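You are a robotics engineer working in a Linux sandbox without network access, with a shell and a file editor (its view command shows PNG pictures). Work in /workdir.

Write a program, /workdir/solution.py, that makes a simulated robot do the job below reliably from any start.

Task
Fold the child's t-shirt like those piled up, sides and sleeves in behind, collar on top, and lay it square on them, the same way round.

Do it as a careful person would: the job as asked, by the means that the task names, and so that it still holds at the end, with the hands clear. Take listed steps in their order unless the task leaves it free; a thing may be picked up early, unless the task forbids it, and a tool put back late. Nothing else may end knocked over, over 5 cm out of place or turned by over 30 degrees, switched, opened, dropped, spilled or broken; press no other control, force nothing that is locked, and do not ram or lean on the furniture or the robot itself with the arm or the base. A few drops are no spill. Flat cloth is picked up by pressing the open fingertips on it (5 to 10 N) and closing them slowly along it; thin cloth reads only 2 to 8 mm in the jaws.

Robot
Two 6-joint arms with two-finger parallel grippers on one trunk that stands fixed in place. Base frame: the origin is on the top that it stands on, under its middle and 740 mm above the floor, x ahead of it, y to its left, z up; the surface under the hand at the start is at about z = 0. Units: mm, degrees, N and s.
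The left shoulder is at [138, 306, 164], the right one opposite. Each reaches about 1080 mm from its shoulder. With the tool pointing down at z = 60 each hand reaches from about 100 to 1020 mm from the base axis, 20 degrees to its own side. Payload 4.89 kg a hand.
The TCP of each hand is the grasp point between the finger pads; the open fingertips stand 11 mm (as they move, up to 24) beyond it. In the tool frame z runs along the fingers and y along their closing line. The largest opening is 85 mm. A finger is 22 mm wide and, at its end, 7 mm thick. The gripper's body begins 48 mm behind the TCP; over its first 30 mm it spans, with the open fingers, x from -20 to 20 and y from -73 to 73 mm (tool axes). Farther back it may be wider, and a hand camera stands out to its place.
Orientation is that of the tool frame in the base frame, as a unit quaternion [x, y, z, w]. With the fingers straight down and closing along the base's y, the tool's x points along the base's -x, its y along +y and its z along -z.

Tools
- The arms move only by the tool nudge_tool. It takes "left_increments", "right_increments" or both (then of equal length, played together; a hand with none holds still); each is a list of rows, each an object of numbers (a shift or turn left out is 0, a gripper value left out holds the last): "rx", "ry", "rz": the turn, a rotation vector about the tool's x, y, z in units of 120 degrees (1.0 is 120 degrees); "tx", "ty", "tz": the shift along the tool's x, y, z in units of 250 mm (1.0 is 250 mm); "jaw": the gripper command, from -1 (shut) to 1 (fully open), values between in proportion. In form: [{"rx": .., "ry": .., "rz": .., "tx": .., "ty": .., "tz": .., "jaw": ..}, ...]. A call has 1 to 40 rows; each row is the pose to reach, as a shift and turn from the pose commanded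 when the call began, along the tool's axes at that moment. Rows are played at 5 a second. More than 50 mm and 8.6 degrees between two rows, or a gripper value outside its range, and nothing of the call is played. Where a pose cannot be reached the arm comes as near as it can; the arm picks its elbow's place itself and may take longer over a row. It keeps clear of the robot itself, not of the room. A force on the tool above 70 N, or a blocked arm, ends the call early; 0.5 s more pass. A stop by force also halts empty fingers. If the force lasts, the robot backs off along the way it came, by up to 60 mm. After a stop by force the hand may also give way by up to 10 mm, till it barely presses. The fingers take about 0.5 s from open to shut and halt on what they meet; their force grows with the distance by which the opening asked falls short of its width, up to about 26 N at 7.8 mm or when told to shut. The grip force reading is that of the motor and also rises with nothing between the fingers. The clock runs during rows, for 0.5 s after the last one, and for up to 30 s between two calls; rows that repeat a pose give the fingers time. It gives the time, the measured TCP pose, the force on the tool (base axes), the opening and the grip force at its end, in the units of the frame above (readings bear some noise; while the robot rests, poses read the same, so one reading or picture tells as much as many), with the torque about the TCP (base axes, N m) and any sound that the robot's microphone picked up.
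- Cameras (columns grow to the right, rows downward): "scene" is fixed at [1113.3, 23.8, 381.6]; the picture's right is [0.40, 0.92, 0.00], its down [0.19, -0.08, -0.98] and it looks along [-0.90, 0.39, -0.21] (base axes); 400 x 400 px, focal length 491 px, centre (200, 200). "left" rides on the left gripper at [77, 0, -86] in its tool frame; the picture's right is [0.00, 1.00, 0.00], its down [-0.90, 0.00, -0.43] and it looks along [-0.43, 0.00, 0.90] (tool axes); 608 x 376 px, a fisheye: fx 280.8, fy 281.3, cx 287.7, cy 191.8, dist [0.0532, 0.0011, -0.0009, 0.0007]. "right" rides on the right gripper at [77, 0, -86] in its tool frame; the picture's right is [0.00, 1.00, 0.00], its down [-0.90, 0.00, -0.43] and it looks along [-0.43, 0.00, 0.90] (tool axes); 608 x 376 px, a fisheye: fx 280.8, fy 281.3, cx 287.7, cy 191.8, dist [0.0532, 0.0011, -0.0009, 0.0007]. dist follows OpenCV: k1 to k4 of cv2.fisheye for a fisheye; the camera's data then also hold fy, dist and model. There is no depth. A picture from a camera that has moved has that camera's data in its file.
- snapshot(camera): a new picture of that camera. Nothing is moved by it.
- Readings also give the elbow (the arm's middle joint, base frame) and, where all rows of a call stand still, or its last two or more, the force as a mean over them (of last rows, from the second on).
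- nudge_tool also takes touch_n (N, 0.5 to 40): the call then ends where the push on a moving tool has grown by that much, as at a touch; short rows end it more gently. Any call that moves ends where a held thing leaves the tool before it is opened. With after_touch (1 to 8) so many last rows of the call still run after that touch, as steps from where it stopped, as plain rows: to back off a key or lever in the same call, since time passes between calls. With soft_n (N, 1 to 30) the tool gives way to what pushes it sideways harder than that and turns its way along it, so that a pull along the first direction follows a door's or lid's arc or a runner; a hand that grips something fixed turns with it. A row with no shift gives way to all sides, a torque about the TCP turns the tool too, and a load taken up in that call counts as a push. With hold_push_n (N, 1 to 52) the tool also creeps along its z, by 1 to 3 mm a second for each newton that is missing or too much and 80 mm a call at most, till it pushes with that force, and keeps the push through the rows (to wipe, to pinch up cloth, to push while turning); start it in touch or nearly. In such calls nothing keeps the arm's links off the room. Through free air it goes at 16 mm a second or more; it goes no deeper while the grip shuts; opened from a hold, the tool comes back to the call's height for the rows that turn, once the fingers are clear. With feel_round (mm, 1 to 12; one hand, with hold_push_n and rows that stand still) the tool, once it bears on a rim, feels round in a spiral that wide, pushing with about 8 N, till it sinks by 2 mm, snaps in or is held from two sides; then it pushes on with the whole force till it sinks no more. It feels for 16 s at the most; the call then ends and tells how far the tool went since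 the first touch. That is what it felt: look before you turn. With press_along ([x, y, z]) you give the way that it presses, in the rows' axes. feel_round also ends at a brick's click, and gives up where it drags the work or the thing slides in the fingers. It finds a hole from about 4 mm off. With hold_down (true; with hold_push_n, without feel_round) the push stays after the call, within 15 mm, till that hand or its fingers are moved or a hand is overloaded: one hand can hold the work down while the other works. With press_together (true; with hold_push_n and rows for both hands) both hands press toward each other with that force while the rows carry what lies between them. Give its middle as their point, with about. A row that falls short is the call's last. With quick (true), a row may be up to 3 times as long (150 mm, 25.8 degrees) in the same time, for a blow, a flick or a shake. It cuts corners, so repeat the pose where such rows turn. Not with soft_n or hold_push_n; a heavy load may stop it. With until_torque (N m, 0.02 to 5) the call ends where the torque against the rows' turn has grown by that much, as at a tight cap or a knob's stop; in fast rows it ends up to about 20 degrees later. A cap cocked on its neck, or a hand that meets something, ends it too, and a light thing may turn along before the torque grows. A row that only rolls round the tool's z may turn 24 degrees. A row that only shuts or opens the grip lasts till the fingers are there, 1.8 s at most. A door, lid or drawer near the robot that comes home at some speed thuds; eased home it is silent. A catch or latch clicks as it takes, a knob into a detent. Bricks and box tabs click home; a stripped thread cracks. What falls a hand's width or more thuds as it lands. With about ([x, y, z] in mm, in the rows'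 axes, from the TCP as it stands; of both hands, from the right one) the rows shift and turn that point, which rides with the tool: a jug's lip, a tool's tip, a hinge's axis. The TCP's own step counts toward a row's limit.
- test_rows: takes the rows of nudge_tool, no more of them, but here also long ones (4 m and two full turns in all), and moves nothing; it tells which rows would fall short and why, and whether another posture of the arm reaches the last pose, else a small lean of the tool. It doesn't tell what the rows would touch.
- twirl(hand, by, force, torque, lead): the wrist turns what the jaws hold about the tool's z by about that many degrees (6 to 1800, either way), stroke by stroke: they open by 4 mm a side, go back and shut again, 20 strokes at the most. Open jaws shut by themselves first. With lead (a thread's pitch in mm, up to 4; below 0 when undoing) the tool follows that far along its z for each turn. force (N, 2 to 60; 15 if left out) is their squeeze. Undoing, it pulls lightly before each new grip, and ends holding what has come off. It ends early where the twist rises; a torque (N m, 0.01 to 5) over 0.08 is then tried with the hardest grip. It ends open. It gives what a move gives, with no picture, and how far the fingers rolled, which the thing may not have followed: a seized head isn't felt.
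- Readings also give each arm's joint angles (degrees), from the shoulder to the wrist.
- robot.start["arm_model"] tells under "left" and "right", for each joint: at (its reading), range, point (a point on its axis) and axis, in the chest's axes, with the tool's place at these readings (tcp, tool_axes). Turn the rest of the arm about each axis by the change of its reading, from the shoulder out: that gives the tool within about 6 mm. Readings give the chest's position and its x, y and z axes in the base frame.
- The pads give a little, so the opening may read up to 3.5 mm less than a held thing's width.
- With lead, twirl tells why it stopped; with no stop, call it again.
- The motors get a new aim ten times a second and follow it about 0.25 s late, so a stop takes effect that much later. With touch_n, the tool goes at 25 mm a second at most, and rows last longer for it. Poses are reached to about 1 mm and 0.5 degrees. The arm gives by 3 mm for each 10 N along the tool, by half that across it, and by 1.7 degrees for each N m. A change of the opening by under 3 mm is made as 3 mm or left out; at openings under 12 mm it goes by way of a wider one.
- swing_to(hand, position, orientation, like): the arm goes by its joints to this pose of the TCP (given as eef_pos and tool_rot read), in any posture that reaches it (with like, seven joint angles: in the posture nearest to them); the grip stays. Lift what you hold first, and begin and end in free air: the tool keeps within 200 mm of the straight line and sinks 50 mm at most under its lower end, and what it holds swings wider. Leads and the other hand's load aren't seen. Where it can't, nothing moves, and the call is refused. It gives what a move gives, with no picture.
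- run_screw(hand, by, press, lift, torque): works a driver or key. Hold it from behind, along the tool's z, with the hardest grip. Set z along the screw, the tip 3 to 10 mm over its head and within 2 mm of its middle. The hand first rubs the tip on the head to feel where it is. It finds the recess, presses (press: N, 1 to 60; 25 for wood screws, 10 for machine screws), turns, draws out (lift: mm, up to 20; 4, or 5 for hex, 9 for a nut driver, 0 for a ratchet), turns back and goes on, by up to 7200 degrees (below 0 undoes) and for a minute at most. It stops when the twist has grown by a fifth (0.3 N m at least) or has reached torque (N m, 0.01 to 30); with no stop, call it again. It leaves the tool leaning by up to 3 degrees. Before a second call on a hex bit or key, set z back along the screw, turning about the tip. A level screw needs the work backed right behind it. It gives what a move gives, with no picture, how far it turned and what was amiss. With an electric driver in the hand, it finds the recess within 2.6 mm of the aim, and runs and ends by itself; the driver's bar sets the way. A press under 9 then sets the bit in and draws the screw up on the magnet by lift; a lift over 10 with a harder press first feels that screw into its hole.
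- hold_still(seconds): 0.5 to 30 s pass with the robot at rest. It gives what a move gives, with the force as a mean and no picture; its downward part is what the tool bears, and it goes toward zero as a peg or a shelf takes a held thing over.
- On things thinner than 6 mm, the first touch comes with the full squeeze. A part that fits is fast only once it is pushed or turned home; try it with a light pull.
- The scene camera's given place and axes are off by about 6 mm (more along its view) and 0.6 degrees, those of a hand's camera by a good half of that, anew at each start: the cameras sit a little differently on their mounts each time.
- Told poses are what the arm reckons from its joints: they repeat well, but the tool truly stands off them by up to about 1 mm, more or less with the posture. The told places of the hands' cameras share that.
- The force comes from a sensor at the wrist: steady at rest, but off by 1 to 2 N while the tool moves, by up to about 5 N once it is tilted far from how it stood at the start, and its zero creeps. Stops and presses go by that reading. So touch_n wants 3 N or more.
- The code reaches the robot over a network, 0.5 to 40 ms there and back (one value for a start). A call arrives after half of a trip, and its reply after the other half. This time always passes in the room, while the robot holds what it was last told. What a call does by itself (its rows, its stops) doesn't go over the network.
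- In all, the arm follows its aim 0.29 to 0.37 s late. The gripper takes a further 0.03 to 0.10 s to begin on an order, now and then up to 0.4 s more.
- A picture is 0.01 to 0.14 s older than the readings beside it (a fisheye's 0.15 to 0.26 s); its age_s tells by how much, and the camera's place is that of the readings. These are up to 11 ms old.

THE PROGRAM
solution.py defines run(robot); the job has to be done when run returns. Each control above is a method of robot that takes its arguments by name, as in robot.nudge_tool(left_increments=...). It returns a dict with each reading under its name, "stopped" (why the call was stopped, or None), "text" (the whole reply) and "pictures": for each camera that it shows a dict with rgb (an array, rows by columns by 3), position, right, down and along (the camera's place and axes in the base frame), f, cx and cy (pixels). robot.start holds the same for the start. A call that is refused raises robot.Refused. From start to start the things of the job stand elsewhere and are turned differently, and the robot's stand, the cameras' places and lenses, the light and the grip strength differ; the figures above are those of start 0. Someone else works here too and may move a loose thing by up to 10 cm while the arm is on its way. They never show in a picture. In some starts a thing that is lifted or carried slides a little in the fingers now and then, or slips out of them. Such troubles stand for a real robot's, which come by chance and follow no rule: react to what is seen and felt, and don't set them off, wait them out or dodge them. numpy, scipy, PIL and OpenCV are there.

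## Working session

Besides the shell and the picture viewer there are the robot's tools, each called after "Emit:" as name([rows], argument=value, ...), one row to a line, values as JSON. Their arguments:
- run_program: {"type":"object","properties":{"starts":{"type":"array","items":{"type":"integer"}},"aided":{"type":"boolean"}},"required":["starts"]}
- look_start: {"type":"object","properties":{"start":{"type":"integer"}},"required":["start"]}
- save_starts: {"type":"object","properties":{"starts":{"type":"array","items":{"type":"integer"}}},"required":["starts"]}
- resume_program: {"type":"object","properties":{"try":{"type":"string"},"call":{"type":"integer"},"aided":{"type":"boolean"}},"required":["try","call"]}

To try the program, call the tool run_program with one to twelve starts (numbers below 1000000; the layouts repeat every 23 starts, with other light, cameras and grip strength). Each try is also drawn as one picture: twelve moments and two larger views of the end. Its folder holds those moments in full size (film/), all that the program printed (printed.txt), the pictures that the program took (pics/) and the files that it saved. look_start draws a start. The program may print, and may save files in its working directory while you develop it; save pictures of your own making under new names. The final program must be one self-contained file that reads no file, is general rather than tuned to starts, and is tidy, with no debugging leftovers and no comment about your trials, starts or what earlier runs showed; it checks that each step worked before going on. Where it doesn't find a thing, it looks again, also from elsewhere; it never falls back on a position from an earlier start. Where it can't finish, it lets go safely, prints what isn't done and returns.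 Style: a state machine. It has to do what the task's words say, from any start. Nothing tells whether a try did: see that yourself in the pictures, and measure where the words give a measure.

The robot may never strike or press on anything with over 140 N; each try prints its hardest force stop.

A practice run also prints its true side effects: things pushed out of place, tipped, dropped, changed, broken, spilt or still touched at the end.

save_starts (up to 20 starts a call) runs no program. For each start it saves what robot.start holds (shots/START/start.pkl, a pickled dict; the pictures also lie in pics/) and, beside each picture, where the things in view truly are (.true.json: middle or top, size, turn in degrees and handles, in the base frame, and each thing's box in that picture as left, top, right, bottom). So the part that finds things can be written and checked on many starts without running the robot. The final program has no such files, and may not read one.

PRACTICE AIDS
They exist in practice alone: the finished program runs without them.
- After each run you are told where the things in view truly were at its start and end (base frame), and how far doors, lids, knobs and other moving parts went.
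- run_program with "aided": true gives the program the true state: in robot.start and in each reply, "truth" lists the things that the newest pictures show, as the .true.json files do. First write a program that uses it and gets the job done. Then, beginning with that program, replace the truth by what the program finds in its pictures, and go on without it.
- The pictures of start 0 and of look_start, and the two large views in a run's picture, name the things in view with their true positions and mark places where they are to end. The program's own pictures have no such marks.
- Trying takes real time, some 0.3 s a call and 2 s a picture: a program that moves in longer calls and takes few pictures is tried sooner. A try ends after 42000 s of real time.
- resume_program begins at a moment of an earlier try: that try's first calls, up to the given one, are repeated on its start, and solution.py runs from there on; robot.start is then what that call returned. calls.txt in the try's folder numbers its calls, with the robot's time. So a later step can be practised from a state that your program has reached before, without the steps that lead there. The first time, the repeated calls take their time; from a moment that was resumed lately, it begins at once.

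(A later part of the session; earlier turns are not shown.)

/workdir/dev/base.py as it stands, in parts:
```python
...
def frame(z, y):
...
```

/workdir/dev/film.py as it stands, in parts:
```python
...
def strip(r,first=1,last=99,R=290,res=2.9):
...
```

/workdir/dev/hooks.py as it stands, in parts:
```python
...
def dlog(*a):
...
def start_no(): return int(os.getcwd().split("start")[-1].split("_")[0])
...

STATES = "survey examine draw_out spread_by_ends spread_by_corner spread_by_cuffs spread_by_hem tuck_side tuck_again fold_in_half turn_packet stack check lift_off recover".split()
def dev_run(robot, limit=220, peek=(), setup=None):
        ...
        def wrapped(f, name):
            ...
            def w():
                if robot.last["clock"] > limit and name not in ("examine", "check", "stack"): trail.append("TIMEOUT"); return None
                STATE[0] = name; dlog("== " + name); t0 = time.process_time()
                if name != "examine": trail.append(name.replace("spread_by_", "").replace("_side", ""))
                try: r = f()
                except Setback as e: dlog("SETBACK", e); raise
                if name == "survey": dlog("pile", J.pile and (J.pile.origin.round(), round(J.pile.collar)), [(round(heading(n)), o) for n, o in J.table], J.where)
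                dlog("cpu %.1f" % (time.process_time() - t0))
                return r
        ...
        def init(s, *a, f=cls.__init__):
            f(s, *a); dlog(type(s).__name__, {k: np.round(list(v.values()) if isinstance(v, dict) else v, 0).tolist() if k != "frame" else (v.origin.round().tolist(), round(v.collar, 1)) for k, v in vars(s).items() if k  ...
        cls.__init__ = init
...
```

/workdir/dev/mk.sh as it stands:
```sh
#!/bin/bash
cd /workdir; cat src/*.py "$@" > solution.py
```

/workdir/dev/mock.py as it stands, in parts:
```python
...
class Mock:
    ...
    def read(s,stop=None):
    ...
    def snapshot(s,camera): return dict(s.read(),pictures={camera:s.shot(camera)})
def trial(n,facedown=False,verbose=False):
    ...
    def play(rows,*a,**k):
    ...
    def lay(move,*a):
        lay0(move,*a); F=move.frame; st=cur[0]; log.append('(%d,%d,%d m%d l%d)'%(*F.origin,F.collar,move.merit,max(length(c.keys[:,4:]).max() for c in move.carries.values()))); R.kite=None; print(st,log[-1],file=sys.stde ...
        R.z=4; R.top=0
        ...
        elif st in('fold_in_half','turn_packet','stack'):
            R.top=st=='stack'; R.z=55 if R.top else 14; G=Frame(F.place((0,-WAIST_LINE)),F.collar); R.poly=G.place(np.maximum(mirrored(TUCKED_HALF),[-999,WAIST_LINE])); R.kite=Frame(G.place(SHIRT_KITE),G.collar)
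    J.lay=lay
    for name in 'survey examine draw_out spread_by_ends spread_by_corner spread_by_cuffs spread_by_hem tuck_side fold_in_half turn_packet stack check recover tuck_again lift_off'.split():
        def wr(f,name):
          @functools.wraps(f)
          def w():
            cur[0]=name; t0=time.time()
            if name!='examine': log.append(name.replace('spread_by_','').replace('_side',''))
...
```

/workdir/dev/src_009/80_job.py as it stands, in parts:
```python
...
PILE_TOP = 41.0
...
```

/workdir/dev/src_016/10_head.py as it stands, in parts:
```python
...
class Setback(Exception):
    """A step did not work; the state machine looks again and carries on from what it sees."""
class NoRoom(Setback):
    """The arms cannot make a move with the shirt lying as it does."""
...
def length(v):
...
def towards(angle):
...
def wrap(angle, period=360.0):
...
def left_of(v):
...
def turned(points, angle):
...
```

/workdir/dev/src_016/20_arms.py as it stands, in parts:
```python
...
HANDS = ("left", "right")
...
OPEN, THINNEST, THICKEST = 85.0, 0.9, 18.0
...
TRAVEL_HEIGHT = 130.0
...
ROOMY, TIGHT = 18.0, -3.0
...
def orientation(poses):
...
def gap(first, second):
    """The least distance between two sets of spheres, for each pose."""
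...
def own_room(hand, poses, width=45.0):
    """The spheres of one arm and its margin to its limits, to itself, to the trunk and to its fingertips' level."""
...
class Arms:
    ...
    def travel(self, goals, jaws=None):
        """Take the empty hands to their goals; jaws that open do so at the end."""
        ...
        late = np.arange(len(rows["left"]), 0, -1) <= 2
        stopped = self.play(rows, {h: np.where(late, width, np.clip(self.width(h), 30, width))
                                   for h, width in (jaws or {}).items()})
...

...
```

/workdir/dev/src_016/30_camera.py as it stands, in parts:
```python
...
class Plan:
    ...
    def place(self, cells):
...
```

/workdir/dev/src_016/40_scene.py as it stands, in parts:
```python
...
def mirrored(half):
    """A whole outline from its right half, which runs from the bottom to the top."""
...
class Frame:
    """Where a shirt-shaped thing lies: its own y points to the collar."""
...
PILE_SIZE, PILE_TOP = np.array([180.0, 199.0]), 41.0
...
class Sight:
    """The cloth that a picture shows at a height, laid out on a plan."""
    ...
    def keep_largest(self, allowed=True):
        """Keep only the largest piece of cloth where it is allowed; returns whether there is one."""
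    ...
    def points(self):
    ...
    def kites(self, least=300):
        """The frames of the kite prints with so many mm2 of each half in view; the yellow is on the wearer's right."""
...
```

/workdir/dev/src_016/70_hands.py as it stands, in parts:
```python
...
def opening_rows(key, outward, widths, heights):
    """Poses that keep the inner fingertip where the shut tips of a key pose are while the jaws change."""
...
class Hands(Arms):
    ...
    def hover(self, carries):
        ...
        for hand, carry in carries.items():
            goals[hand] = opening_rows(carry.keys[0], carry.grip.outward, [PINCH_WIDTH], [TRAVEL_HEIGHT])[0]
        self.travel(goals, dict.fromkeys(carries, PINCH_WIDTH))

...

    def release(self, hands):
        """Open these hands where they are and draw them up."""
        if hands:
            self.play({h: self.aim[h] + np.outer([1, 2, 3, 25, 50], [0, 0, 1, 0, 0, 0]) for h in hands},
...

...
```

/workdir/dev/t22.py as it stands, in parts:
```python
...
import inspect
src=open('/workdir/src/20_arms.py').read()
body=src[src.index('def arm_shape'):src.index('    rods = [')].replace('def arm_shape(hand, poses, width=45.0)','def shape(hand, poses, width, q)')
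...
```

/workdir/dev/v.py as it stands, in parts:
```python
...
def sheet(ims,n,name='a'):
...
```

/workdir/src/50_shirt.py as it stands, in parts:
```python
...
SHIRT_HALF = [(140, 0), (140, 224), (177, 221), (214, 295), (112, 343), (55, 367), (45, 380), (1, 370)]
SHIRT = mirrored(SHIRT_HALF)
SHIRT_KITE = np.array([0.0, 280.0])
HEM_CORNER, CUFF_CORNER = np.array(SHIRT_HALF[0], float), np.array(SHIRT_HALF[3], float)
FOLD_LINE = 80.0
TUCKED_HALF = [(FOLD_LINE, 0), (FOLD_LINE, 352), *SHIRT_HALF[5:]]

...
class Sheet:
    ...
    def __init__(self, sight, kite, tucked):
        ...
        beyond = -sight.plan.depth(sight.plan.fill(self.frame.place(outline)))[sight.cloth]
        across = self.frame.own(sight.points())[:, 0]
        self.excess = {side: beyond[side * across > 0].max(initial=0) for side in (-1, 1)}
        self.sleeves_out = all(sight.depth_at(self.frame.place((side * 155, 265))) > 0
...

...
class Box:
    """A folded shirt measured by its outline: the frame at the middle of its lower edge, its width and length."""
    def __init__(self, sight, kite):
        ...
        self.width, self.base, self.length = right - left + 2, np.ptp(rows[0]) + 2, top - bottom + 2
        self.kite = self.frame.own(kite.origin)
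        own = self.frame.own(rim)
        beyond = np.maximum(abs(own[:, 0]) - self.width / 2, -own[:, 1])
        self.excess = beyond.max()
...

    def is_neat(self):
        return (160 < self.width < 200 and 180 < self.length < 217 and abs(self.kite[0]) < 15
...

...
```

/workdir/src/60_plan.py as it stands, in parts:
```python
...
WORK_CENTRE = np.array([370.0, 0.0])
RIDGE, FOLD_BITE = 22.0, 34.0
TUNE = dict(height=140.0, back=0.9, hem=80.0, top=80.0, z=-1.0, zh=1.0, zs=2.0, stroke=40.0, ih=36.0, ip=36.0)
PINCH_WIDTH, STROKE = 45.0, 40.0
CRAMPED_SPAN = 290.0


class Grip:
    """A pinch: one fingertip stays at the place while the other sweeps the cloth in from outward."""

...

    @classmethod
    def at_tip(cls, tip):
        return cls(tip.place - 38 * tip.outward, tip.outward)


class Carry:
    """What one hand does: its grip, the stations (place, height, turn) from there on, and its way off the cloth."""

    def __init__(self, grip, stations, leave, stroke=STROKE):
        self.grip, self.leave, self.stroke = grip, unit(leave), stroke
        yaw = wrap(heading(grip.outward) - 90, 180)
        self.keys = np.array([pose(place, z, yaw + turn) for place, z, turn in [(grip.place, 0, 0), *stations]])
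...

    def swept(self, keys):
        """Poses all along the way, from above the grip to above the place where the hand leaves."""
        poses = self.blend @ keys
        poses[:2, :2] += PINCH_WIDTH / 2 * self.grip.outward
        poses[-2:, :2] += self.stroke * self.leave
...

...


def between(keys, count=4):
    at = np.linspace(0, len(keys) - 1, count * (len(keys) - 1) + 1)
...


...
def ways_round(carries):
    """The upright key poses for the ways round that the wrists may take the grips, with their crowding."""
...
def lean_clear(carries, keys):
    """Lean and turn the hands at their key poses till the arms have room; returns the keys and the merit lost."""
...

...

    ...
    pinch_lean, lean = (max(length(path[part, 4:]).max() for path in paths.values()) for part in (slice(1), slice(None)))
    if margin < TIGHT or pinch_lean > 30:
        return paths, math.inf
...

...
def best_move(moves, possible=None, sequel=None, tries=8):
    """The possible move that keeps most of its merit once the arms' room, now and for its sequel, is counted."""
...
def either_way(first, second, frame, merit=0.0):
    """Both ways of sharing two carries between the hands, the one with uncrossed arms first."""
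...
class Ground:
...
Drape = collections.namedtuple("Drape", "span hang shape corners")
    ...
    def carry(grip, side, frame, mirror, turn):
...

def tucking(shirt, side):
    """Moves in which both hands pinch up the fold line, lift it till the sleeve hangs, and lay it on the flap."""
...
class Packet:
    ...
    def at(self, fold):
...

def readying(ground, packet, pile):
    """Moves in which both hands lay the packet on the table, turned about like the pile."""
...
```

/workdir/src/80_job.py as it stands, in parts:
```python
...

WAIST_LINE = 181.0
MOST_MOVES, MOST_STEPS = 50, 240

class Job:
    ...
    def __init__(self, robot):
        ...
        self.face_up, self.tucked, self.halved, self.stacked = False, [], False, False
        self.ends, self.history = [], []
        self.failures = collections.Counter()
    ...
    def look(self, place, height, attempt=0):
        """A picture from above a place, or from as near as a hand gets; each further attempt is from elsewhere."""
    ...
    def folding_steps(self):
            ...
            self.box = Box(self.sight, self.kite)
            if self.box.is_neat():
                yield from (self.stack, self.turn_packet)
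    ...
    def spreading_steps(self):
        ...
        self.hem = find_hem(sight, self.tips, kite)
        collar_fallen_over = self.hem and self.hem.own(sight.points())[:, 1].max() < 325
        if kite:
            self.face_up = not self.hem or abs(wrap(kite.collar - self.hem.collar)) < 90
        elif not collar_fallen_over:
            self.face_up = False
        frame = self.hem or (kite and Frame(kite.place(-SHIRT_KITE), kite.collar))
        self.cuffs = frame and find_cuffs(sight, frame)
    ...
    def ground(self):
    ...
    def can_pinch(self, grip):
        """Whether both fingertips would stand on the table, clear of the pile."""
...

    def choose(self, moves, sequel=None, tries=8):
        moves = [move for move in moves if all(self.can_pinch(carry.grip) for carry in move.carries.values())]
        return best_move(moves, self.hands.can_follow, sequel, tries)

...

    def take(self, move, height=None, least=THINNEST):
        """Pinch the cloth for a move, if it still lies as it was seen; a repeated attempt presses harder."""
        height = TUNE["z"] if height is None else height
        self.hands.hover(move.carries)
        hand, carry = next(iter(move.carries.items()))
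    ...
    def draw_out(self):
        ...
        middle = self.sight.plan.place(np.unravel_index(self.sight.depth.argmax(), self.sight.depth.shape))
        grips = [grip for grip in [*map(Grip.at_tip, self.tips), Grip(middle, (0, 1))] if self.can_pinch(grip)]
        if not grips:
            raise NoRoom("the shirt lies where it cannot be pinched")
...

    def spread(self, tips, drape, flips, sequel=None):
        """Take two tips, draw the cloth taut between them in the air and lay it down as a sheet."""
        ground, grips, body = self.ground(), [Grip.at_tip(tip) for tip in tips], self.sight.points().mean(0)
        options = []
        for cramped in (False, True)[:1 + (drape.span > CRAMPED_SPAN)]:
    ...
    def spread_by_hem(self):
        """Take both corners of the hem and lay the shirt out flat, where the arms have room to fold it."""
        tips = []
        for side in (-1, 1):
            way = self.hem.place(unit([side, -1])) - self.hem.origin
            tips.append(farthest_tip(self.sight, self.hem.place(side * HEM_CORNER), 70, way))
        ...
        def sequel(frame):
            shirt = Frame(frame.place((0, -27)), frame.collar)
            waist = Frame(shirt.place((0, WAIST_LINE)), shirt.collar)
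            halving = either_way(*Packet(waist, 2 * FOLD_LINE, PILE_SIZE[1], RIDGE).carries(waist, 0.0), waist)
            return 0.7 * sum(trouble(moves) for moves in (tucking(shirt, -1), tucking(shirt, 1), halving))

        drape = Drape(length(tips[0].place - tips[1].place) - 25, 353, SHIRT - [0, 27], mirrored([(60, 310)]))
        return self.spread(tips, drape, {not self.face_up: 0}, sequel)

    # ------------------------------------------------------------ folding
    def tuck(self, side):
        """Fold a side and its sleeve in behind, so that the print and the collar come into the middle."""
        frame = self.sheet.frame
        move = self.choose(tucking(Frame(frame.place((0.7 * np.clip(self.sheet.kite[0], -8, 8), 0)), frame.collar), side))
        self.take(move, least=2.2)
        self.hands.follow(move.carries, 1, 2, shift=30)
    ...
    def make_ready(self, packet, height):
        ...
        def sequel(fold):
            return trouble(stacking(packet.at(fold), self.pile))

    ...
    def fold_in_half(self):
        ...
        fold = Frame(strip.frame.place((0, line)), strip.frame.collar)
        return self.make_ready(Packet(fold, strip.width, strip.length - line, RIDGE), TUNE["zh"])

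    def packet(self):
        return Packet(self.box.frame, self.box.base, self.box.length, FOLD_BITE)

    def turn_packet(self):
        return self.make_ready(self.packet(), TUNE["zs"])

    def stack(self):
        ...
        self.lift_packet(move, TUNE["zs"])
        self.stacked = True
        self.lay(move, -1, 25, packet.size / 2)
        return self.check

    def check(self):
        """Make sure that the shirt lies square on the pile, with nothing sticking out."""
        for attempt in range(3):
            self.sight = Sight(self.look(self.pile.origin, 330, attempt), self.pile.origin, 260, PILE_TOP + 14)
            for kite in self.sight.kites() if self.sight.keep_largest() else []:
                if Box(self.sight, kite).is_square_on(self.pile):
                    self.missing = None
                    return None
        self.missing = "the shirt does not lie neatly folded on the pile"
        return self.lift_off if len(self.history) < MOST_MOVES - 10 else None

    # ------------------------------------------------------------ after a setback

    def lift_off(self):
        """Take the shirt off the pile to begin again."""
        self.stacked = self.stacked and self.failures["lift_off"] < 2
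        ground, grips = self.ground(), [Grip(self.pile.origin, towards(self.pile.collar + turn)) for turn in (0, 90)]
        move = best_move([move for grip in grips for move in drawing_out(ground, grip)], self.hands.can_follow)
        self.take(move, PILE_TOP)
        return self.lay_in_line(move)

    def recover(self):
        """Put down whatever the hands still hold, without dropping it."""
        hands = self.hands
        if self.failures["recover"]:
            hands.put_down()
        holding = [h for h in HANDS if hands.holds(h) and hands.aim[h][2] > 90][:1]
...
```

View /workdir/view/a.png

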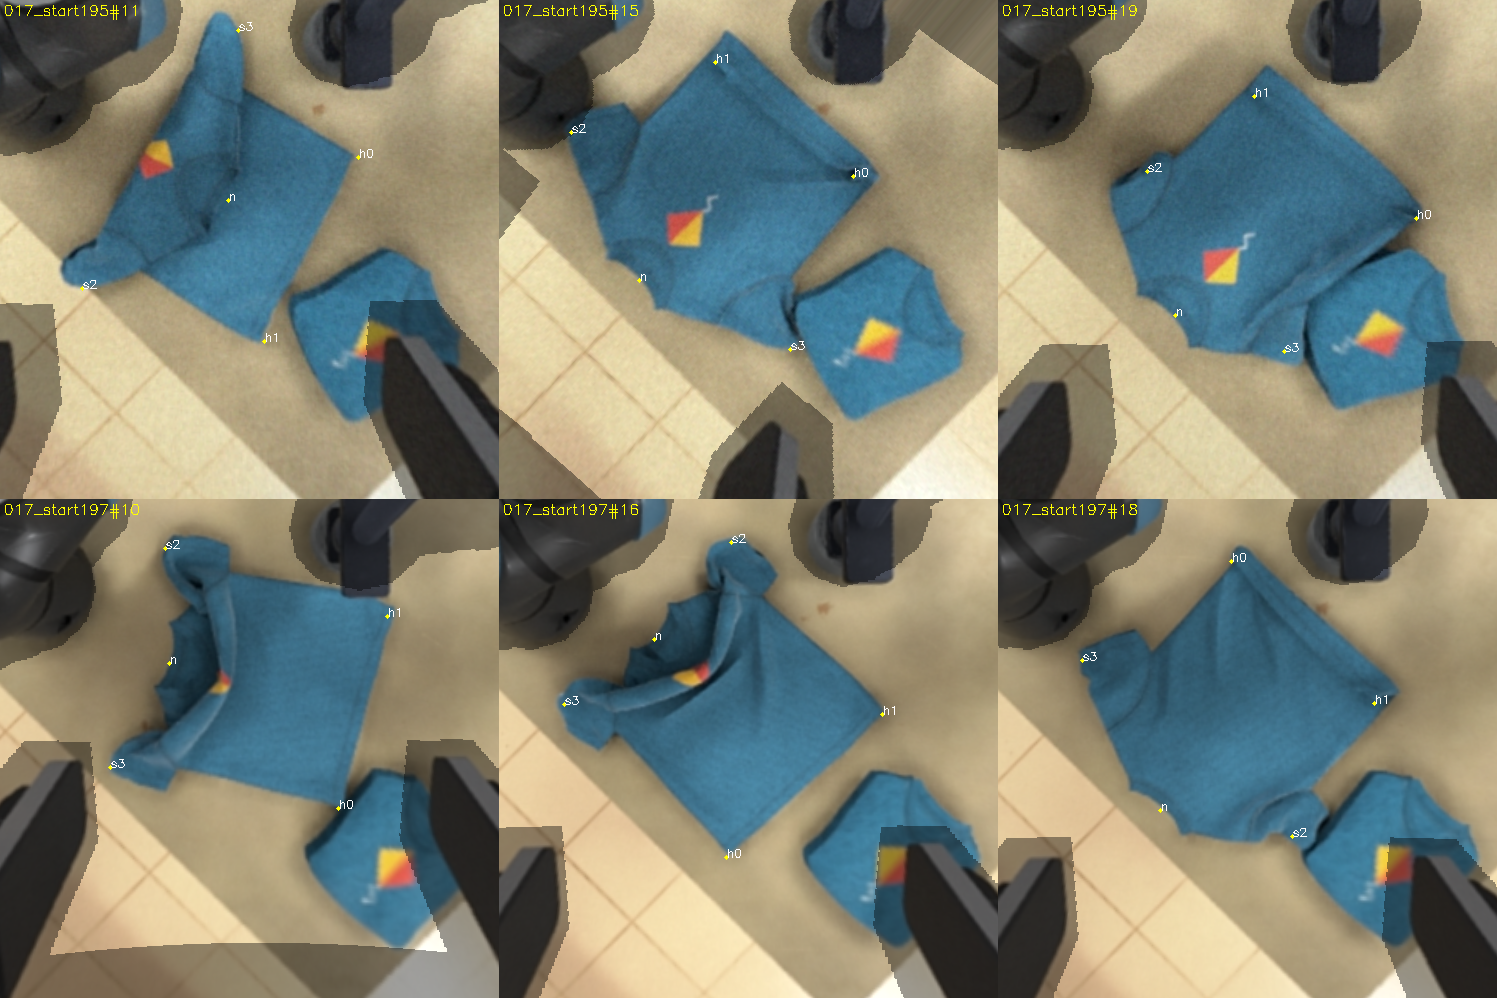

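```bash
cd /workdir; cp -r src dev/src_018; python - <<'E'
import re
def sub(f,a,b,n=1):
    s=open(f).read(); assert s.count(a)>=1,(f,a); assert n!=1 or s.count(a)==1,(f,a,s.count(a)); open(f,'w').write(s.replace(a,b))
P,S,H,J='src/60_plan.py','src/50_shirt.py','src/70_hands.py','src/80_job.py'
sub(P,'''RIDGE, FOLD_BITE = 22.0, 34.0
TUNE = dict(height=140.0, back=0.9, hem=80.0, top=80.0, z=-1.0, zh=1.0, zs=2.0, stroke=40.0, ih=36.0, ip=36.0)
PINCH_WIDTH, STROKE = 45.0, 40.0
CRAMPED_SPAN = 290.0
''','''PINCH_WIDTH, RIDGE, STROKE = 45.0, 22.0, 40.0
TIP_BITE, TURNOVER_BITE, FOLD_BITE = 38.0, 26.0, 34.0
STRIP_INSET, PACKET_INSET, PACKET_STROKE = 38.0, 28.0, 40.0
CRAMPED_SPAN = 290.0
''')
sub(P,'''
    @classmethod
    def at_tip(cls, tip):
        return cls(tip.place - 38 * tip.outward, tip.outward)
''','')
sub(P,'''def between(keys, count=4):''','''class Pat(Carry):
    """A push from one place to another and back, made at a height with the edges of both open fingers."""

    def __init__(self, start, end, z, ahead):
        super().__init__(Grip(start, ahead), [(end, z, 0), (start, z, 0)], ahead, PINCH_WIDTH / 2)
        self.keys[0, 2] = z

    def allowed(self, changes):
        return np.vstack([super().allowed(change[None]) for change in changes])


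def between(keys, count=4):''')
a=open(P).read(); i=a.index('def tucking('); j=a.index('def readying(')
a=a[:i]+'''def tucking(shirt, side, lines=(FOLD_LINE, FOLD_LINE)):
    """Moves in which both hands pinch up a fold line, lift it till the sleeve hangs, and lay it on the flap.

    The line lies so far from the shirt's middle at the hem and at the shoulder.
    """
    outward, pair = shirt.place((side, 0)) - shirt.origin, []
    for x, y, taut in ((lines[0] - RIDGE, 16, -1), (lines[1] - RIDGE, 336, 1)):
        top, end = (shirt.place((side * (x + shift), y + taut)) for shift in (-126, 2))
        pair.append(Carry(Grip(shirt.place((side * x, y)), outward), [(top, 140, 0), (end, 9, 0)], outward))
    return either_way(*pair, shirt)


class Packet:
    """A shirt that is folded in half, or will be once it is lifted by pinches so far from its fold and its sides."""

    def __init__(self, fold, width, size, bite=FOLD_BITE, inset=PACKET_INSET):
        self.fold, self.width, self.size, self.bite, self.inset = fold, width, size, bite, inset

    def carries(self, target, floor, wider=0.0, stroke=STROKE):
        """The two carries that lay the packet down on a floor with its fold at the target's origin."""
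        fold, hang, turn = self.fold, self.size - self.bite, float(wrap(target.collar - self.fold.collar))
        middle = (fold.place((0, self.size)) + target.place((0, self.size + 30))) / 2
        for side in (-1, 1):
            x = side * (self.width / 2 - self.inset + wider)
            stations = [(fold.place((x, self.bite + 0.9 * hang)), hang + 25, 0),
                        (middle + turned((x, 0), fold.collar - 90 + turn / 2), floor + hang + 30, turn / 2),
                        (target.place((x + side, self.size + 30)), floor + hang + 15, turn),
                        (target.place((x + side, self.bite - 5)), floor + 15, turn)]
            grip = Grip(fold.place((x, self.bite)), -towards(fold.collar))
            yield Carry(grip, stations, -towards(target.collar), stroke)


def stacking(packet, pile):
    """Moves in which both hands lay the packet on the pile; short of room they stand wider and stroke less."""
    target = Frame(pile.place((0, -packet.size / 2 + 4)), pile.collar)
    return [move for merit, wider, stroke in ((0, 0, PACKET_STROKE), (-6, 10, PACKET_STROKE), (-10, 10, 8))
            for move in either_way(*packet.carries(target, PILE_TOP, wider, stroke), target, merit)]


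def patting(pile, level, width):
    """Moves in which both hands push the sides of what lies on the pile in to a width, from a level upward."""
    pair = [Pat(*pile.place([(side * 135, level), (side * (width / 2 + 11), level)]), PILE_TOP + 3, towards(pile.collar))
            for side in (-1, 1)]
    return either_way(*pair, pile)


'''+a[j:]
open(P,'w').write(a)

sub(H,'''

    def release(self, hands):''','''
    def pat(self, pats):
        """Come down beside the cloth, push it in slowly, and leave the way the fingers came."""
        rows = {}
        for hand, pat in pats.items():
            start, end = pat.keys[:2]
            way = [(0, 44), (0, 12), (0, 0), *((part, 0) for part in np.linspace(0.2, 1, 5)),
                   (1, 0), (0.7, 0), (0.3, 0), (0, 25), (0, 60)]
            rows[hand] = np.vstack([opening_rows(start + part * (end - start), pat.grip.outward, [PINCH_WIDTH], [up])
                                    for part, up in way])
        stopped = self.play(rows)
        if stopped:
            raise Setback(stopped)

    def release(self, hands):''')
sub(H,'''[PINCH_WIDTH], [TRAVEL_HEIGHT])[0]''','''[PINCH_WIDTH], [0])[0]
            goals[hand][2] = TRAVEL_HEIGHT''')

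sub(S,'''FOLD_LINE = 80.0
''','''FOLD_LINE, WAIST_LINE = 81.0, 174.0
''')
sub(S,'''        across = self.frame.own(sight.points())[:, 0]
''','''        across, level = self.frame.own(sight.points()).T
        self.hem = {side: (side * across[abs(level - 25) < 15]).max(initial=0) for side in (-1, 1)}
''')
a=open(S).read(); i=a.index('    def is_neat(self):')
a=a[:i].replace('''        self.kite = self.frame.own(kite.origin)
        own = self.frame.own(rim)
''','''        self.rim, self.kite = rim, self.frame.own(kite.origin)
        own = self.frame.own(rim)
        self.flare = np.ptp(own[:, 0]) + 2 - self.base
''')+'''    def is_folded(self):
        """Whether it has about the pile's size, the collar at its upper edge's middle and no loose flap."""
        above_kite = self.length - self.kite[1] - (SHIRT[:, 1].max() - SHIRT_KITE[1])
        return (155 < self.base < 195 and self.width < 203 and 182 < self.length < 220 and abs(self.kite[0]) < 18
                and -8 < above_kite < 27 and self.excess < 22 and self.lack < 16)

    def is_square_on(self, pile):
        own = pile.own(self.rim)
        beyond = np.array([-own.min(0), own.max(0)]) - PILE_SIZE / 2
        return (self.is_folded() and self.excess < 12 and self.lack < 13 and -22 < beyond.min() and beyond.max() < 14
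                and abs(wrap(self.frame.collar - pile.collar)) < 8)
'''
open(S,'w').write(a)

sub(J,'WAIST_LINE = 181.0\n','')
sub(J,'''        self.ends, self.history = [], []''','''        self.ends, self.history, self.pats = [], [], 0''')
sub(J,'self.box.is_neat()','self.box.is_folded()')
sub(J,'''        collar_fallen_over = self.hem and self.hem.own(sight.points())[:, 1].max() < 325
        if kite:
            self.face_up = not self.hem or abs(wrap(kite.collar - self.hem.collar)) < 90
        elif not collar_fallen_over:
            self.face_up = False
''','''        collar_fallen_over = self.hem and self.hem.own(sight.points())[:, 1].max() < 345
        if kite and (not self.hem or sight.kites(550)):
            self.face_up = not self.hem or abs(wrap(kite.collar - self.hem.collar)) < 90
        elif not collar_fallen_over:
            self.face_up = False
''')
sub(J,'''    def choose(self, moves, sequel=None, tries=8):
        moves = [move for move in moves if all(self.can_pinch(carry.grip) for carry in move.carries.values())]
''','''    def grip_at(self, tip, bite=TIP_BITE):
        """A pinch that takes a tip, turned aside or farther in where the pile or the table's edge is near; or None."""
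        grips = (Grip(tip.place - (bite + deeper) * tip.outward, turned(tip.outward, turn))
                 for deeper in (0, 12, 24, 36) for turn in (0, -35, 35))
        return next(filter(self.can_pinch, grips), None)

    def choose(self, moves, sequel=None, tries=8):
        moves = [move for move in moves if all(self.can_pinch(carry.grip) for carry in move.carries.values())]
''')
sub(J,'''    def take(self, move, height=None, least=THINNEST):''','''    def take(self, move, height=-1.0, least=THINNEST):''')
sub(J,'''        height = TUNE["z"] if height is None else height
''','')
sub(J,'''        grips = [grip for grip in [*map(Grip.at_tip, self.tips), Grip(middle, (0, 1))] if self.can_pinch(grip)]
''','''        grips = [grip for grip in [*map(self.grip_at, self.tips), Grip(middle, (0, 1))] if grip and self.can_pinch(grip)]
''')
sub(J,'''    def spread(self, tips, drape, flips, sequel=None):''','''    def spread(self, tips, drape, flips, sequel=None, bite=TIP_BITE):''')
sub(J,'''        ground, grips, body = self.ground(), [Grip.at_tip(tip) for tip in tips], self.sight.points().mean(0)
''','''        ground, grips, body = self.ground(), [self.grip_at(tip, bite) for tip in tips], self.sight.points().mean(0)
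        if None in grips:
            raise NoRoom("a corner lies where it cannot be pinched")
''')
sub(J,'''            halving = either_way(*Packet(waist, 2 * FOLD_LINE, PILE_SIZE[1], RIDGE).carries(waist, 0.0), waist)
''','''            strip = Packet(waist, 2 * FOLD_LINE, PILE_SIZE[1], RIDGE, STRIP_INSET)
            halving = either_way(*strip.carries(waist, 0.0), waist)
''')
sub(J,'''        drape = Drape(length(tips[0].place - tips[1].place) - 25, 353, SHIRT - [0, 27], mirrored([(60, 310)]))
        return self.spread(tips, drape, {not self.face_up: 0}, sequel)
''','''        span = length(tips[0].place - tips[1].place) + 28 - 1.4 * bite
        drape = Drape(span, SHIRT[:, 1].max() - margin, SHIRT - [0, margin], mirrored([(60, 310)]))
        return self.spread(tips, drape, {not self.face_up: 0}, sequel, bite)
''')
sub(J,'''        tips = []
        for side in (-1, 1):
            way = self.hem''','''        bite = TIP_BITE if self.face_up else TURNOVER_BITE
        tips, margin = [], 0.7 * bite
        for side in (-1, 1):
            way = self.hem''')
sub(J,'frame.place((0, -27))','frame.place((0, -margin))')
sub(J,'''        frame = self.sheet.frame
        move = self.choose(tucking(Frame(frame.place((0.7 * np.clip(self.sheet.kite[0], -8, 8), 0)), frame.collar), side))
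''','''        sheet = self.sheet
        middle = side * np.clip(sheet.kite[0] * (1.5 if self.tucked else 1.0), -12, 12)
        hem_line = FOLD_LINE if side in self.tucked else np.clip(sheet.hem[side] - 61, 72, 88)
        move = self.choose(tucking(sheet.frame, side, (hem_line, FOLD_LINE + middle)))
''')
sub(J,'stacking(packet.at(fold), self.pile)','stacking(Packet(fold, packet.width, packet.size), self.pile)')
sub(J,'''Packet(fold, strip.width, strip.length - line, RIDGE), TUNE["zh"])''','''Packet(fold, strip.width, strip.length - line, RIDGE, STRIP_INSET), 1.0)''')
sub(J,'self.box.length, FOLD_BITE)','self.box.length)')
sub(J,'TUNE["zs"]','2.0',2)
sub(J,'''        self.stacked = True
''','''        self.stacked, self.pats = True, 0
''')
a=open(J).read(); i=a.index('    def check(self):'); j=a.index('    # ------------------------------------------------------------ after a setback')
a=a[:i]+'''    def check(self):
        """Make sure that the shirt lies square on the pile, with nothing sticking out."""
        for attempt in range(3):
            self.sight = Sight(self.look(self.pile.origin, 330, attempt), self.pile.origin, 260, PILE_TOP + 16)
            for kite in self.sight.kites() if self.sight.keep_largest() else []:
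                self.box = Box(self.sight, kite)
                square = self.box.is_square_on(self.pile)
                self.missing = None if square else self.missing
                if 14 + 8 * self.pats * square < self.box.flare < 70 and self.pats < 3:
                    return self.pat_square
                if square:
                    return None
        self.missing = "the shirt does not lie neatly folded on the pile"
        return self.lift_off if len(self.history) < MOST_MOVES - 10 else None

    def pat_square(self):
        """Push the shoulders in, which spread while the packet hung; they spring back by about half."""
        self.missing, self.pats = "the shirt is not squared up on the pile", self.pats + 1
        level = self.pile.own(self.box.frame.place((0, self.box.length - 90)))[1]
        width = max(self.box.base - 14 - 7 * self.pats, 132)
        move = best_move(patting(self.pile, level, width), self.hands.can_follow)
        self.hands.hover(move.carries)
        self.hands.pat(move.carries)
        return self.check

'''+a[j:]
open(J,'w').write(a)
E
sed -i 's/TUNE.update(eval(os.environ.get(.TUNE.,.{}.)))/pass/; s/tuck_again lift_off/tuck_again lift_off pat_square/' dev/mock.py
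python - <<'E'
s=open('/workdir/dev/mock.py').read()
s=s.replace("R.poly=G.place(np.maximum(mirrored(TUCKED_HALF),[-999,WAIST_LINE]));","R.poly=G.place(np.maximum(mirrored([(82,0),(82,WAIST_LINE),(97,352),*SHIRT_HALF[5:]] if R.top else TUCKED_HALF),[-999,WAIST_LINE]));")
s=s.replace("    J.lay=lay\n","    J.lay=lay\n    pat0=J.hands.pat\n    def pat(p):\n        pat0(p); log.append('(l%s)'%[int(length(c.keys[:,4:]).max()) for c in p.values()]); G=Frame(R.kite.place(-SHIRT_KITE),R.kite.collar); R.poly=G.place(np.maximum(mirrored(TUCKED_HALF),[-999,WAIST_LINE]))\n    J.hands.pat=pat\n")
open('/workdir/dev/mock.py','w').write(s)
s=open('/workdir/dev/hooks.py').read()
s=s.replace("stack check lift_off","stack check pat_square lift_off").replace('name not in ("examine", "check", "stack")','name not in ("examine", "check", "stack", "pat_square")').replace('if k != "sleeves_out"','if k not in ("sleeves_out", "rim")')
open('/workdir/dev/hooks.py','w').write(s)
E
cd dev; export OMP_NUM_THREADS=1; (python mock.py 0 6 11 11d 17 > m1.txt 2>&1 &  python mock.py 9 13 13d 22 0d > m2.txt 2>&1; wait); cat m1.txt m2.txt
```

```text
done: the shirt lies folded on the pile
0 t=166 survey draw_out (360,-160,90 m46 l0) ends (280,-40,15 m47 l0) corner cuffs (260,80,-30 m45 l0) hem (500,-60,135 m38 l1) tuck (518,-79,134 m0 l0) tuck (519,-79,134 m0 l0) fold_in_half (440,-60,135 m26 l6) 6s stack (775,216,131 m-14 l22) check pat_square (l[0, 0]) check
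pat_square: the arms have no room for the move
pat_square: the arms have no room for the move
done: the shirt lies folded on the pile
6 t=169 survey draw_out (320,140,-90 m41 l0) ends (260,-40,15 m40 l4) cuffs (460,-220,120 m26 l10) hem ROOM2:draw_taut/spread (240,-200,45 m29 l4) 8s tuck (221,-218,45 m-1 l1) tuck (221,-218,44 m0 l0) fold_in_half (300,-80,45 m-11 l6) 21s stack ROOM-2:lay/lay (318,-700,41 m-53 l55) check pat_square recover check pat_square recover check
done: the shirt lies folded on the pile
11 t=185 survey draw_out (120,60,-60 m-14 l7) ends (80,-20,-30 m-46 l18) 8s cuffs (320,-280,135 m-141 l47) 17s hem (120,-60,-45 m-85 l23) 13s tuck (101,-40,-45 m-14 l19) tuck (100,-40,-45 m-7 l8) fold_in_half (140,-120,-45 m-34 l17) 9s stack (430,-52,115 m-17 l22) check pat_square (l[0, 0]) check
done: the shirt lies folded on the pile
11 t=191 survey draw_out (120,60,-60 m-14 l7) ends (80,-20,-30 m-46 l18) 7s corner cuffs (140,-300,60 m-115 l29) 20s 20s hem ROOM1:draw_taut/spread (120,-60,-45 m-82 l23) tuck (101,-40,-45 m-14 l19) tuck (100,-40,-45 m-7 l8) fold_in_half (140,-120,-45 m-34 l17) 8s stack (430,-52,115 m-17 l22) check pat_square (l[0, 0]) check
pat_square: the arms have no room for the move
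pat_square: the arms have no room for the move
done: the shirt lies folded on the pile
17 t=163 survey draw_out (360,180,-90 m47 l0) ends (280,40,-15 m48 l0) cuffs (460,-140,165 m35 l2) hem (180,-60,15 m30 l10) 18s tuck (153,-66,14 m0 l0) tuck (153,-67,14 m0 l0) fold_in_half (280,-40,30 m-14 l6) 21s stack ROOM4:lay/lay (200,-555,36 m-47 l51) 8s check pat_square recover check pat_square recover check
pat_square: the arms have no room for the move
pat_square: the arms have no room for the move
done: the shirt lies folded on the pile
9 t=166 survey draw_out (320,120,-90 m39 l0) ends (240,-60,15 m36 l6) cuffs (360,40,-120 m29 l40) hem (220,-220,45 m25 l3) tuck (200,-238,44 m-6 l6) tuck (201,-239,45 m-3 l4) fold_in_half (280,-100,45 m-17 l6) 9s stack ROOM4:follow/lay ROOM-11:lay/lay (328,-673,43 m-56 l57) check ROOM4:look/check pat_square recover check pat_square recover check
done: the shirt lies folded on the pile
13 t=184 survey draw_out (120,80,-60 m1 l1) ends (100,-40,-30 m-25 l24) 7s cuffs ROOM4:follow/lay (160,-280,75 m-86 l29) 16s hem (120,-60,-45 m-73 l23) 8s tuck (101,-40,-45 m-14 l19) tuck (101,-40,-45 m-8 l8) fold_in_half (140,-120,-30 m-49 l17) 23s stack (492,-15,135 m-36 l32) 6s check pat_square (l[0, 0]) check
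done: the shirt lies folded on the pile
13 t=224 survey draw_out (120,80,-60 m1 l1) ends (100,-40,-30 m-25 l24) 6s corner cuffs (140,-240,45 m-72 l20) 12s 12s hem (180,140,-90 m-101 l39) 9s hem ROOM-0:take/spread (120,-60,-45 m-82 l25) 24s tuck (101,-40,-45 m-14 l19) tuck (101,-40,-45 m-8 l8) fold_in_half (140,-120,-30 m-49 l17) 24s stack (492,-15,135 m-36 l32) check pat_square (l[0, 0]) check
pat_square: the arms have no room for the move
pat_square: the arms have no room for the move
done: the shirt lies folded on the pile
22 t=168 survey draw_out (340,140,-90 m42 l0) ends (280,-60,30 m45 l0) cuffs (240,-100,30 m35 l0) hem (520,-180,150 m31 l1) tuck (543,-193,149 m0 l0) tuck (543,-193,149 m0 l0) fold_in_half (380,-120,105 m-12 l7) 30s stack ROOM-3:lay/lay (232,-586,56 m-45 l52) 10s check pat_square recover check pat_square recover check
done: the shirt lies folded on the pile
0 t=174 survey draw_out (360,-160,90 m46 l0) ends (280,-40,15 m47 l0) cuffs (460,120,-165 m38 l0) hem (160,0,15 m35 l3) 7s tuck (134,-6,15 m0 l0) tuck (134,-7,14 m0 l0) fold_in_half (340,-100,75 m13 l8) 19s stack (775,216,131 m-14 l19) check pat_square (l[0, 0]) check
```

```bash
cd /workdir/dev; cat > t28.py <<'E'
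from v import *
PILES={0:(696,293,131),5:(327,-503,42),6:(396,-632,44),9:(409,-601,46),17:(280,-486,37),18:(289,-481,47),22:(301,-497,58),11:(377,48,116),13:(417,55,137)}
for n,(x,y,c) in PILES.items():
    pile=Frame((x,y),c); out=[]
    for mv in patting(pile,10,142):
        for cr,keys in ways_round(mv.carries)[:2]:
            k,loss=lean_clear(mv.carries,keys); sw={h:mv.carries[h].swept(k[h]) for h in HANDS}
            L,R=(own_room(h,sw[h]) for h in HANDS)
            out.append('[L%d R%d gap%d lean%s]'%(L[1].min(),R[1].min(),gap(L[0],R[0]).min(),[int(length(k[h][:,4:]).max()) for h in HANDS]))
    print(n,*out)
E
OMP_NUM_THREADS=1 python t28.py; grep -n "def patting" -A8 ../src/60_plan.py
```

```text
0 [L69 R39 gap18 lean[0, 1]] [L69 R39 gap18 lean[0, 1]] [L0 R-33 gap-9 lean[54, 41]] [L3 R-43 gap-73 lean[53, 51]]
5 [L-33 R65 gap-23 lean[18, 16]] [L-33 R-16 gap-22 lean[17, 16]] [L-30 R-59 gap-60 lean[42, 2]] [L-33 R-15 gap-60 lean[43, 8]]
6 [L-45 R62 gap-52 lean[17, 22]] [L-106 R69 gap-18 lean[7, 5]] [L-144 R-18 gap-79 lean[59, 12]] [L-144 R-18 gap-79 lean[59, 12]]
9 [L-28 R65 gap-42 lean[17, 17]] [L-89 R69 gap-12 lean[9, 7]] [L-119 R-14 gap-61 lean[61, 17]] [L-119 R-14 gap-61 lean[61, 17]]
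17 [L-44 R61 gap-72 lean[26, 21]] [L-43 R-17 gap-69 lean[22, 10]] [L-24 R-40 gap-35 lean[32, 21]] [L-65 R-37 gap-9 lean[23, 20]]
18 [L-44 R60 gap-64 lean[22, 7]] [L-44 R-29 gap-62 lean[22, 7]] [L-25 R-72 gap-37 lean[30, 7]] [L-23 R-69 gap-42 lean[30, 5]]
22 [L-40 R64 gap-23 lean[24, 18]] [L-40 R64 gap-23 lean[23, 18]] [L-29 R-127 gap-83 lean[33, 32]] [L-119 R-118 gap-84 lean[17, 31]]
11 [L70 R70 gap20 lean[0, 0]] [L70 R70 gap43 lean[0, 0]] [L68 R69 gap18 lean[8, 6]] [L67 R68 gap18 lean[11, 10]]
13 [L70 R70 gap20 lean[0, 0]] [L70 R70 gap69 lean[0, 0]] [L67 R55 gap15 lean[11, 29]] [L67 R55 gap15 lean[11, 29]]
304:def patting(pile, level, width):
305-    """Moves in which both hands push the sides of what lies on the pile in to a width, from a level upward."""
306-    pair = [Pat(*pile.place([(side * 135, level), (side * (width / 2 + 11), level)]), PILE_TOP + 3, towards(pile.collar))
307-            for side in (-1, 1)]
308-    return either_way(*pair, pile)
309-
310-
311-def readying(ground, packet, pile):
312-    """Moves in which both hands lay the packet on the table, turned about like the pile."""
```

```bash
cd /workdir; python - <<'E'
def sub(f,a,b,n=1):
    s=open(f).read(); assert s.count(a)>=1,(f,a); assert n!=1 or s.count(a)==1,(f,a,s.count(a)); open(f,'w').write(s.replace(a,b))
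P,S,H,J='src/60_plan.py','src/50_shirt.py','src/70_hands.py','src/80_job.py'
sub(P,'''and its way off the cloth."""

''','''and its way off the cloth."""

    opening, steepest = PINCH_WIDTH, 30.0

''')
sub(P,'poses[:2, :2] += PINCH_WIDTH / 2 * self.grip.outward','poses[:2, :2] += self.opening / 2 * self.grip.outward')
a=open(P).read(); i=a.index('class Pat(Carry):'); j=a.index('def between(')
a=a[:i]+'''class Pat(Carry):
    """A push with shut fingers from one place to another and back, at a height; the hand may lean any way."""

    opening, steepest = 0.0, 62.0

    def __init__(self, start, end, z):
        super().__init__(Grip(start, left_of(end - start)), [(end, z, 0)], start - end, length(end - start))
        self.keys[0, 2] = z

    def allowed(self, changes):
        return np.tile(changes.mean(0), (len(changes), 1))


'''+a[j:]
open(P,'w').write(a)
sub(P,'''    if margin < TIGHT or pinch_lean > 30:''','''    if margin < TIGHT or pinch_lean > min(carry.steepest for carry in carries.values()):''')
sub(P,'''    """Moves in which both hands push the sides of what lies on the pile in to a width, from a level upward."""
    pair = [Pat(*pile.place([(side * 135, level), (side * (width / 2 + 11), level)]), PILE_TOP + 3, towards(pile.collar))
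            for side in (-1, 1)]
''','''    """Moves in which both hands push the sides of what lies on the pile in to a width, at a level along the pile."""
    pair = [Pat(*pile.place([(side * 130, level), (side * (width / 2 + 11), level)]), PILE_TOP + 3) for side in (-1, 1)]
''')
sub(H,'''[PINCH_WIDTH], [0])[0]
            goals[hand][2] = TRAVEL_HEIGHT
        self.travel(goals, dict.fromkeys(carries, PINCH_WIDTH))''','''[carry.opening], [0])[0]
            goals[hand][2] = TRAVEL_HEIGHT
        self.travel(goals, {hand: carry.opening for hand, carry in carries.items()})''')
a=open(H).read(); i=a.index('        rows = {}\n        for hand, pat in pats.items():'); j=a.index('    def release(')
a=a[:i]+'''        parts = [0, 0, 0, 0.2, 0.4, 0.6, 0.8, 1, 1, 0.7, 0.3, 0, 0]
        heights = np.array([44, 12, 0, 0, 0, 0, 0, 0, 0, 0, 2, 25, 60])
        rows = {}
        for hand, pat in pats.items():
            start, end = pat.keys
            corner = abs(orientation(start).as_matrix()[2, :2]) @ [11, 7]
            rows[hand] = start + np.outer(parts, end - start) + np.outer(heights + corner, [0, 0, 1, 0, 0, 0])
        stopped = self.play(rows)
        if stopped:
            raise Setback(stopped)

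'''+a[j:]
open(H,'w').write(a)
sub('src/20_arms.py','np.clip(self.width(h), 30, width)','min(max(self.width(h), 30), width)')
sub(J,'self.box.length - 90','self.box.length - 60')
E
cd dev; sed -i 's/patting(pile,10,142)/patting(pile,40,142)/; s/\[int(length(k\[h\]\[:,4:\]).max()) for h in HANDS\]/[k[h][0,3:].round().astype(int).tolist() for h in HANDS]/' t28.py; OMP_NUM_THREADS=1 python t28.py
```

```text
0 [L69 R31 gap18 lean[[41, 0, 1], [41, 0, -1]]] [L68 R31 gap18 lean[[-139, 0, 1], [41, 0, -1]]] [L17 R-1 gap12 lean[[40, -34, 30], [62, -28, -44]]] [L27 R1 gap15 lean[[34, -39, 16], [-121, -27, -47]]]
5 [L17 R69 gap17 lean[[-50, 24, 8], [-48, 7, 0]]] [L17 R69 gap18 lean[[-225, 18, 17], [-48, 0, -1]]] [L11 R17 gap12 lean[[-58, 1, 53], [-47, 3, 8]]] [L12 R16 gap10 lean[[-55, 1, 53], [129, 0, -4]]]
6 [L17 R69 gap40 lean[[-46, 9, 32], [-46, 1, -1]]] [L16 R69 gap32 lean[[102, 9, 32], [-46, 3, -1]]] [L-106 R18 gap6 lean[[-47, -23, 61], [-38, -24, -28]]] [L-106 R23 gap7 lean[[119, -22, 60], [-38, -22, -27]]]
9 [L16 R69 gap47 lean[[-44, 7, 25], [-44, 0, -1]]] [L17 R69 gap22 lean[[-224, 8, 25], [-44, 0, -1]]] [L-80 R11 gap0 lean[[-45, -24, 58], [-37, -19, -23]]] [L-80 R14 gap14 lean[[119, -24, 58], [-33, -24, -34]]]
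17 [L17 R56 gap15 lean[[-221, 30, 14], [-47, 16, 8]]] [L16 R47 gap16 lean[[-225, 24, 17], [127, 21, 14]]] [L17 R16 gap15 lean[[-58, 7, 46], [-48, 4, 23]]] [L17 R17 gap14 lean[[-62, 13, 49], [127, 5, 4]]]
18 [L19 R57 gap15 lean[[-220, 33, 13], [-40, 18, 4]]] [L17 R22 gap16 lean[[-222, 30, 14], [137, 19, 7]]] [L16 R17 gap16 lean[[-45, 12, 43], [136, 5, 20]]] [L17 R17 gap16 lean[[-49, 8, 41], [-41, 4, 26]]]
22 [L16 R61 gap17 lean[[-211, 32, 22], [-31, 13, 6]]] [L16 R17 gap15 lean[[-214, 35, 17], [-198, 17, -4]]] [L16 R17 gap16 lean[[-34, 11, 43], [-37, 8, 31]]] [L15 R17 gap16 lean[[103, 5, 40], [-39, 8, 30]]]
11 [L70 R70 gap20 lean[[26, 0, 0], [26, 0, 0]]] [L70 R70 gap39 lean[[-154, 0, 0], [26, 0, 0]]] [L68 R69 gap17 lean[[26, -6, 3], [26, 4, -2]]] [L68 R19 gap17 lean[[26, -6, 3], [206, 4, -2]]]
13 [L70 R70 gap20 lean[[47, 0, 0], [47, 0, 0]]] [L70 R70 gap69 lean[[-133, 0, 0], [47, 0, 0]]] [L66 R69 gap17 lean[[47, -12, -5], [47, 6, 1]]] [L61 R69 gap17 lean[[-133, -18, -5], [47, 4, -1]]]
```

```bash
cd /workdir; cat > dev/b5.py <<'E'

def run(robot):
    global PACKET_STROKE
    n = start_no()
    PACKET_STROKE = 25.0 if n % 2 else 40.0
    def setup(J):
        check0, spread0, once = J.check, J.spread, []
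        def check():
            r = check0()
            if r is None and not once:
                dlog("VERDICT", J.missing); print("verdict", J.missing, J.hands.reading["clock"]); once.append(1); J.hands.robot.snapshot(camera="scene")
                if n % 23 not in (11, 13): return J.lift_off
            return r
        J.check = check
        def spread(tips, drape, flips, *a):
            if n in (232, 233, 235) and drape.hang == 300 and not once: flips = {J.face_up: 0}
            return spread0(tips, drape, flips, *a)
        J.spread = spread
    dev_run(robot, 310, ("stack",), setup)
E
cd dev; export OMP_NUM_THREADS=1; (python mock.py 6 17 > m1.txt 2>&1 &  python mock.py 9 0 > m2.txt 2>&1; wait); cat m1.txt m2.txt | cut -c1-500; cd ..; dev/mk.sh dev/hooks.py dev/b5.py; python -c "import solution"
```

```text
done: the shirt lies folded on the pile
6 t=186 survey draw_out (320,140,-90 m41 l0) ends (260,-40,15 m40 l4) cuffs (460,-220,120 m26 l10) hem ROOM2:draw_taut/spread (240,-200,45 m29 l4) 7s tuck (221,-218,45 m-1 l1) tuck (221,-218,44 m0 l0) fold_in_half (300,-80,45 m-11 l6) 21s stack ROOM-2:lay/lay (318,-700,41 m-53 l55) check pat_square (l[30, 0]) check
done: the shirt lies folded on the pile
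17 t=180 survey draw_out (360,180,-90 m47 l0) ends (280,40,-15 m48 l0) cuffs (460,-140,165 m35 l2) hem (180,-60,15 m30 l10) 15s tuck (153,-66,14 m0 l0) tuck (153,-67,14 m0 l0) fold_in_half (280,-40,30 m-14 l6) 20s stack ROOM4:lay/lay (200,-555,36 m-47 l51) 8s check pat_square ROOM5:hover/pat_square (l[31, 16]) check
done: the shirt lies folded on the pile
9 t=182 survey draw_out (320,120,-90 m39 l0) ends (240,-60,15 m36 l6) cuffs (360,40,-120 m29 l40) hem (220,-220,45 m25 l3) tuck (200,-238,44 m-6 l6) tuck (201,-239,45 m-3 l4) fold_in_half (280,-100,45 m-17 l6) 10s stack ROOM4:follow/lay ROOM-11:lay/lay (328,-673,43 m-56 l57) check ROOM4:look/check pat_square (l[24, 0]) check
done: the shirt lies folded on the pile
0 t=170 survey draw_out (360,-160,90 m46 l0) ends (280,-40,15 m47 l0) corner cuffs (260,80,-30 m45 l0) hem (500,-60,135 m38 l1) tuck (518,-79,134 m0 l0) tuck (519,-79,134 m0 l0) fold_in_half (440,-60,135 m26 l6) 7s stack (775,216,131 m-14 l22) check pat_square (l[0, 0]) check
```

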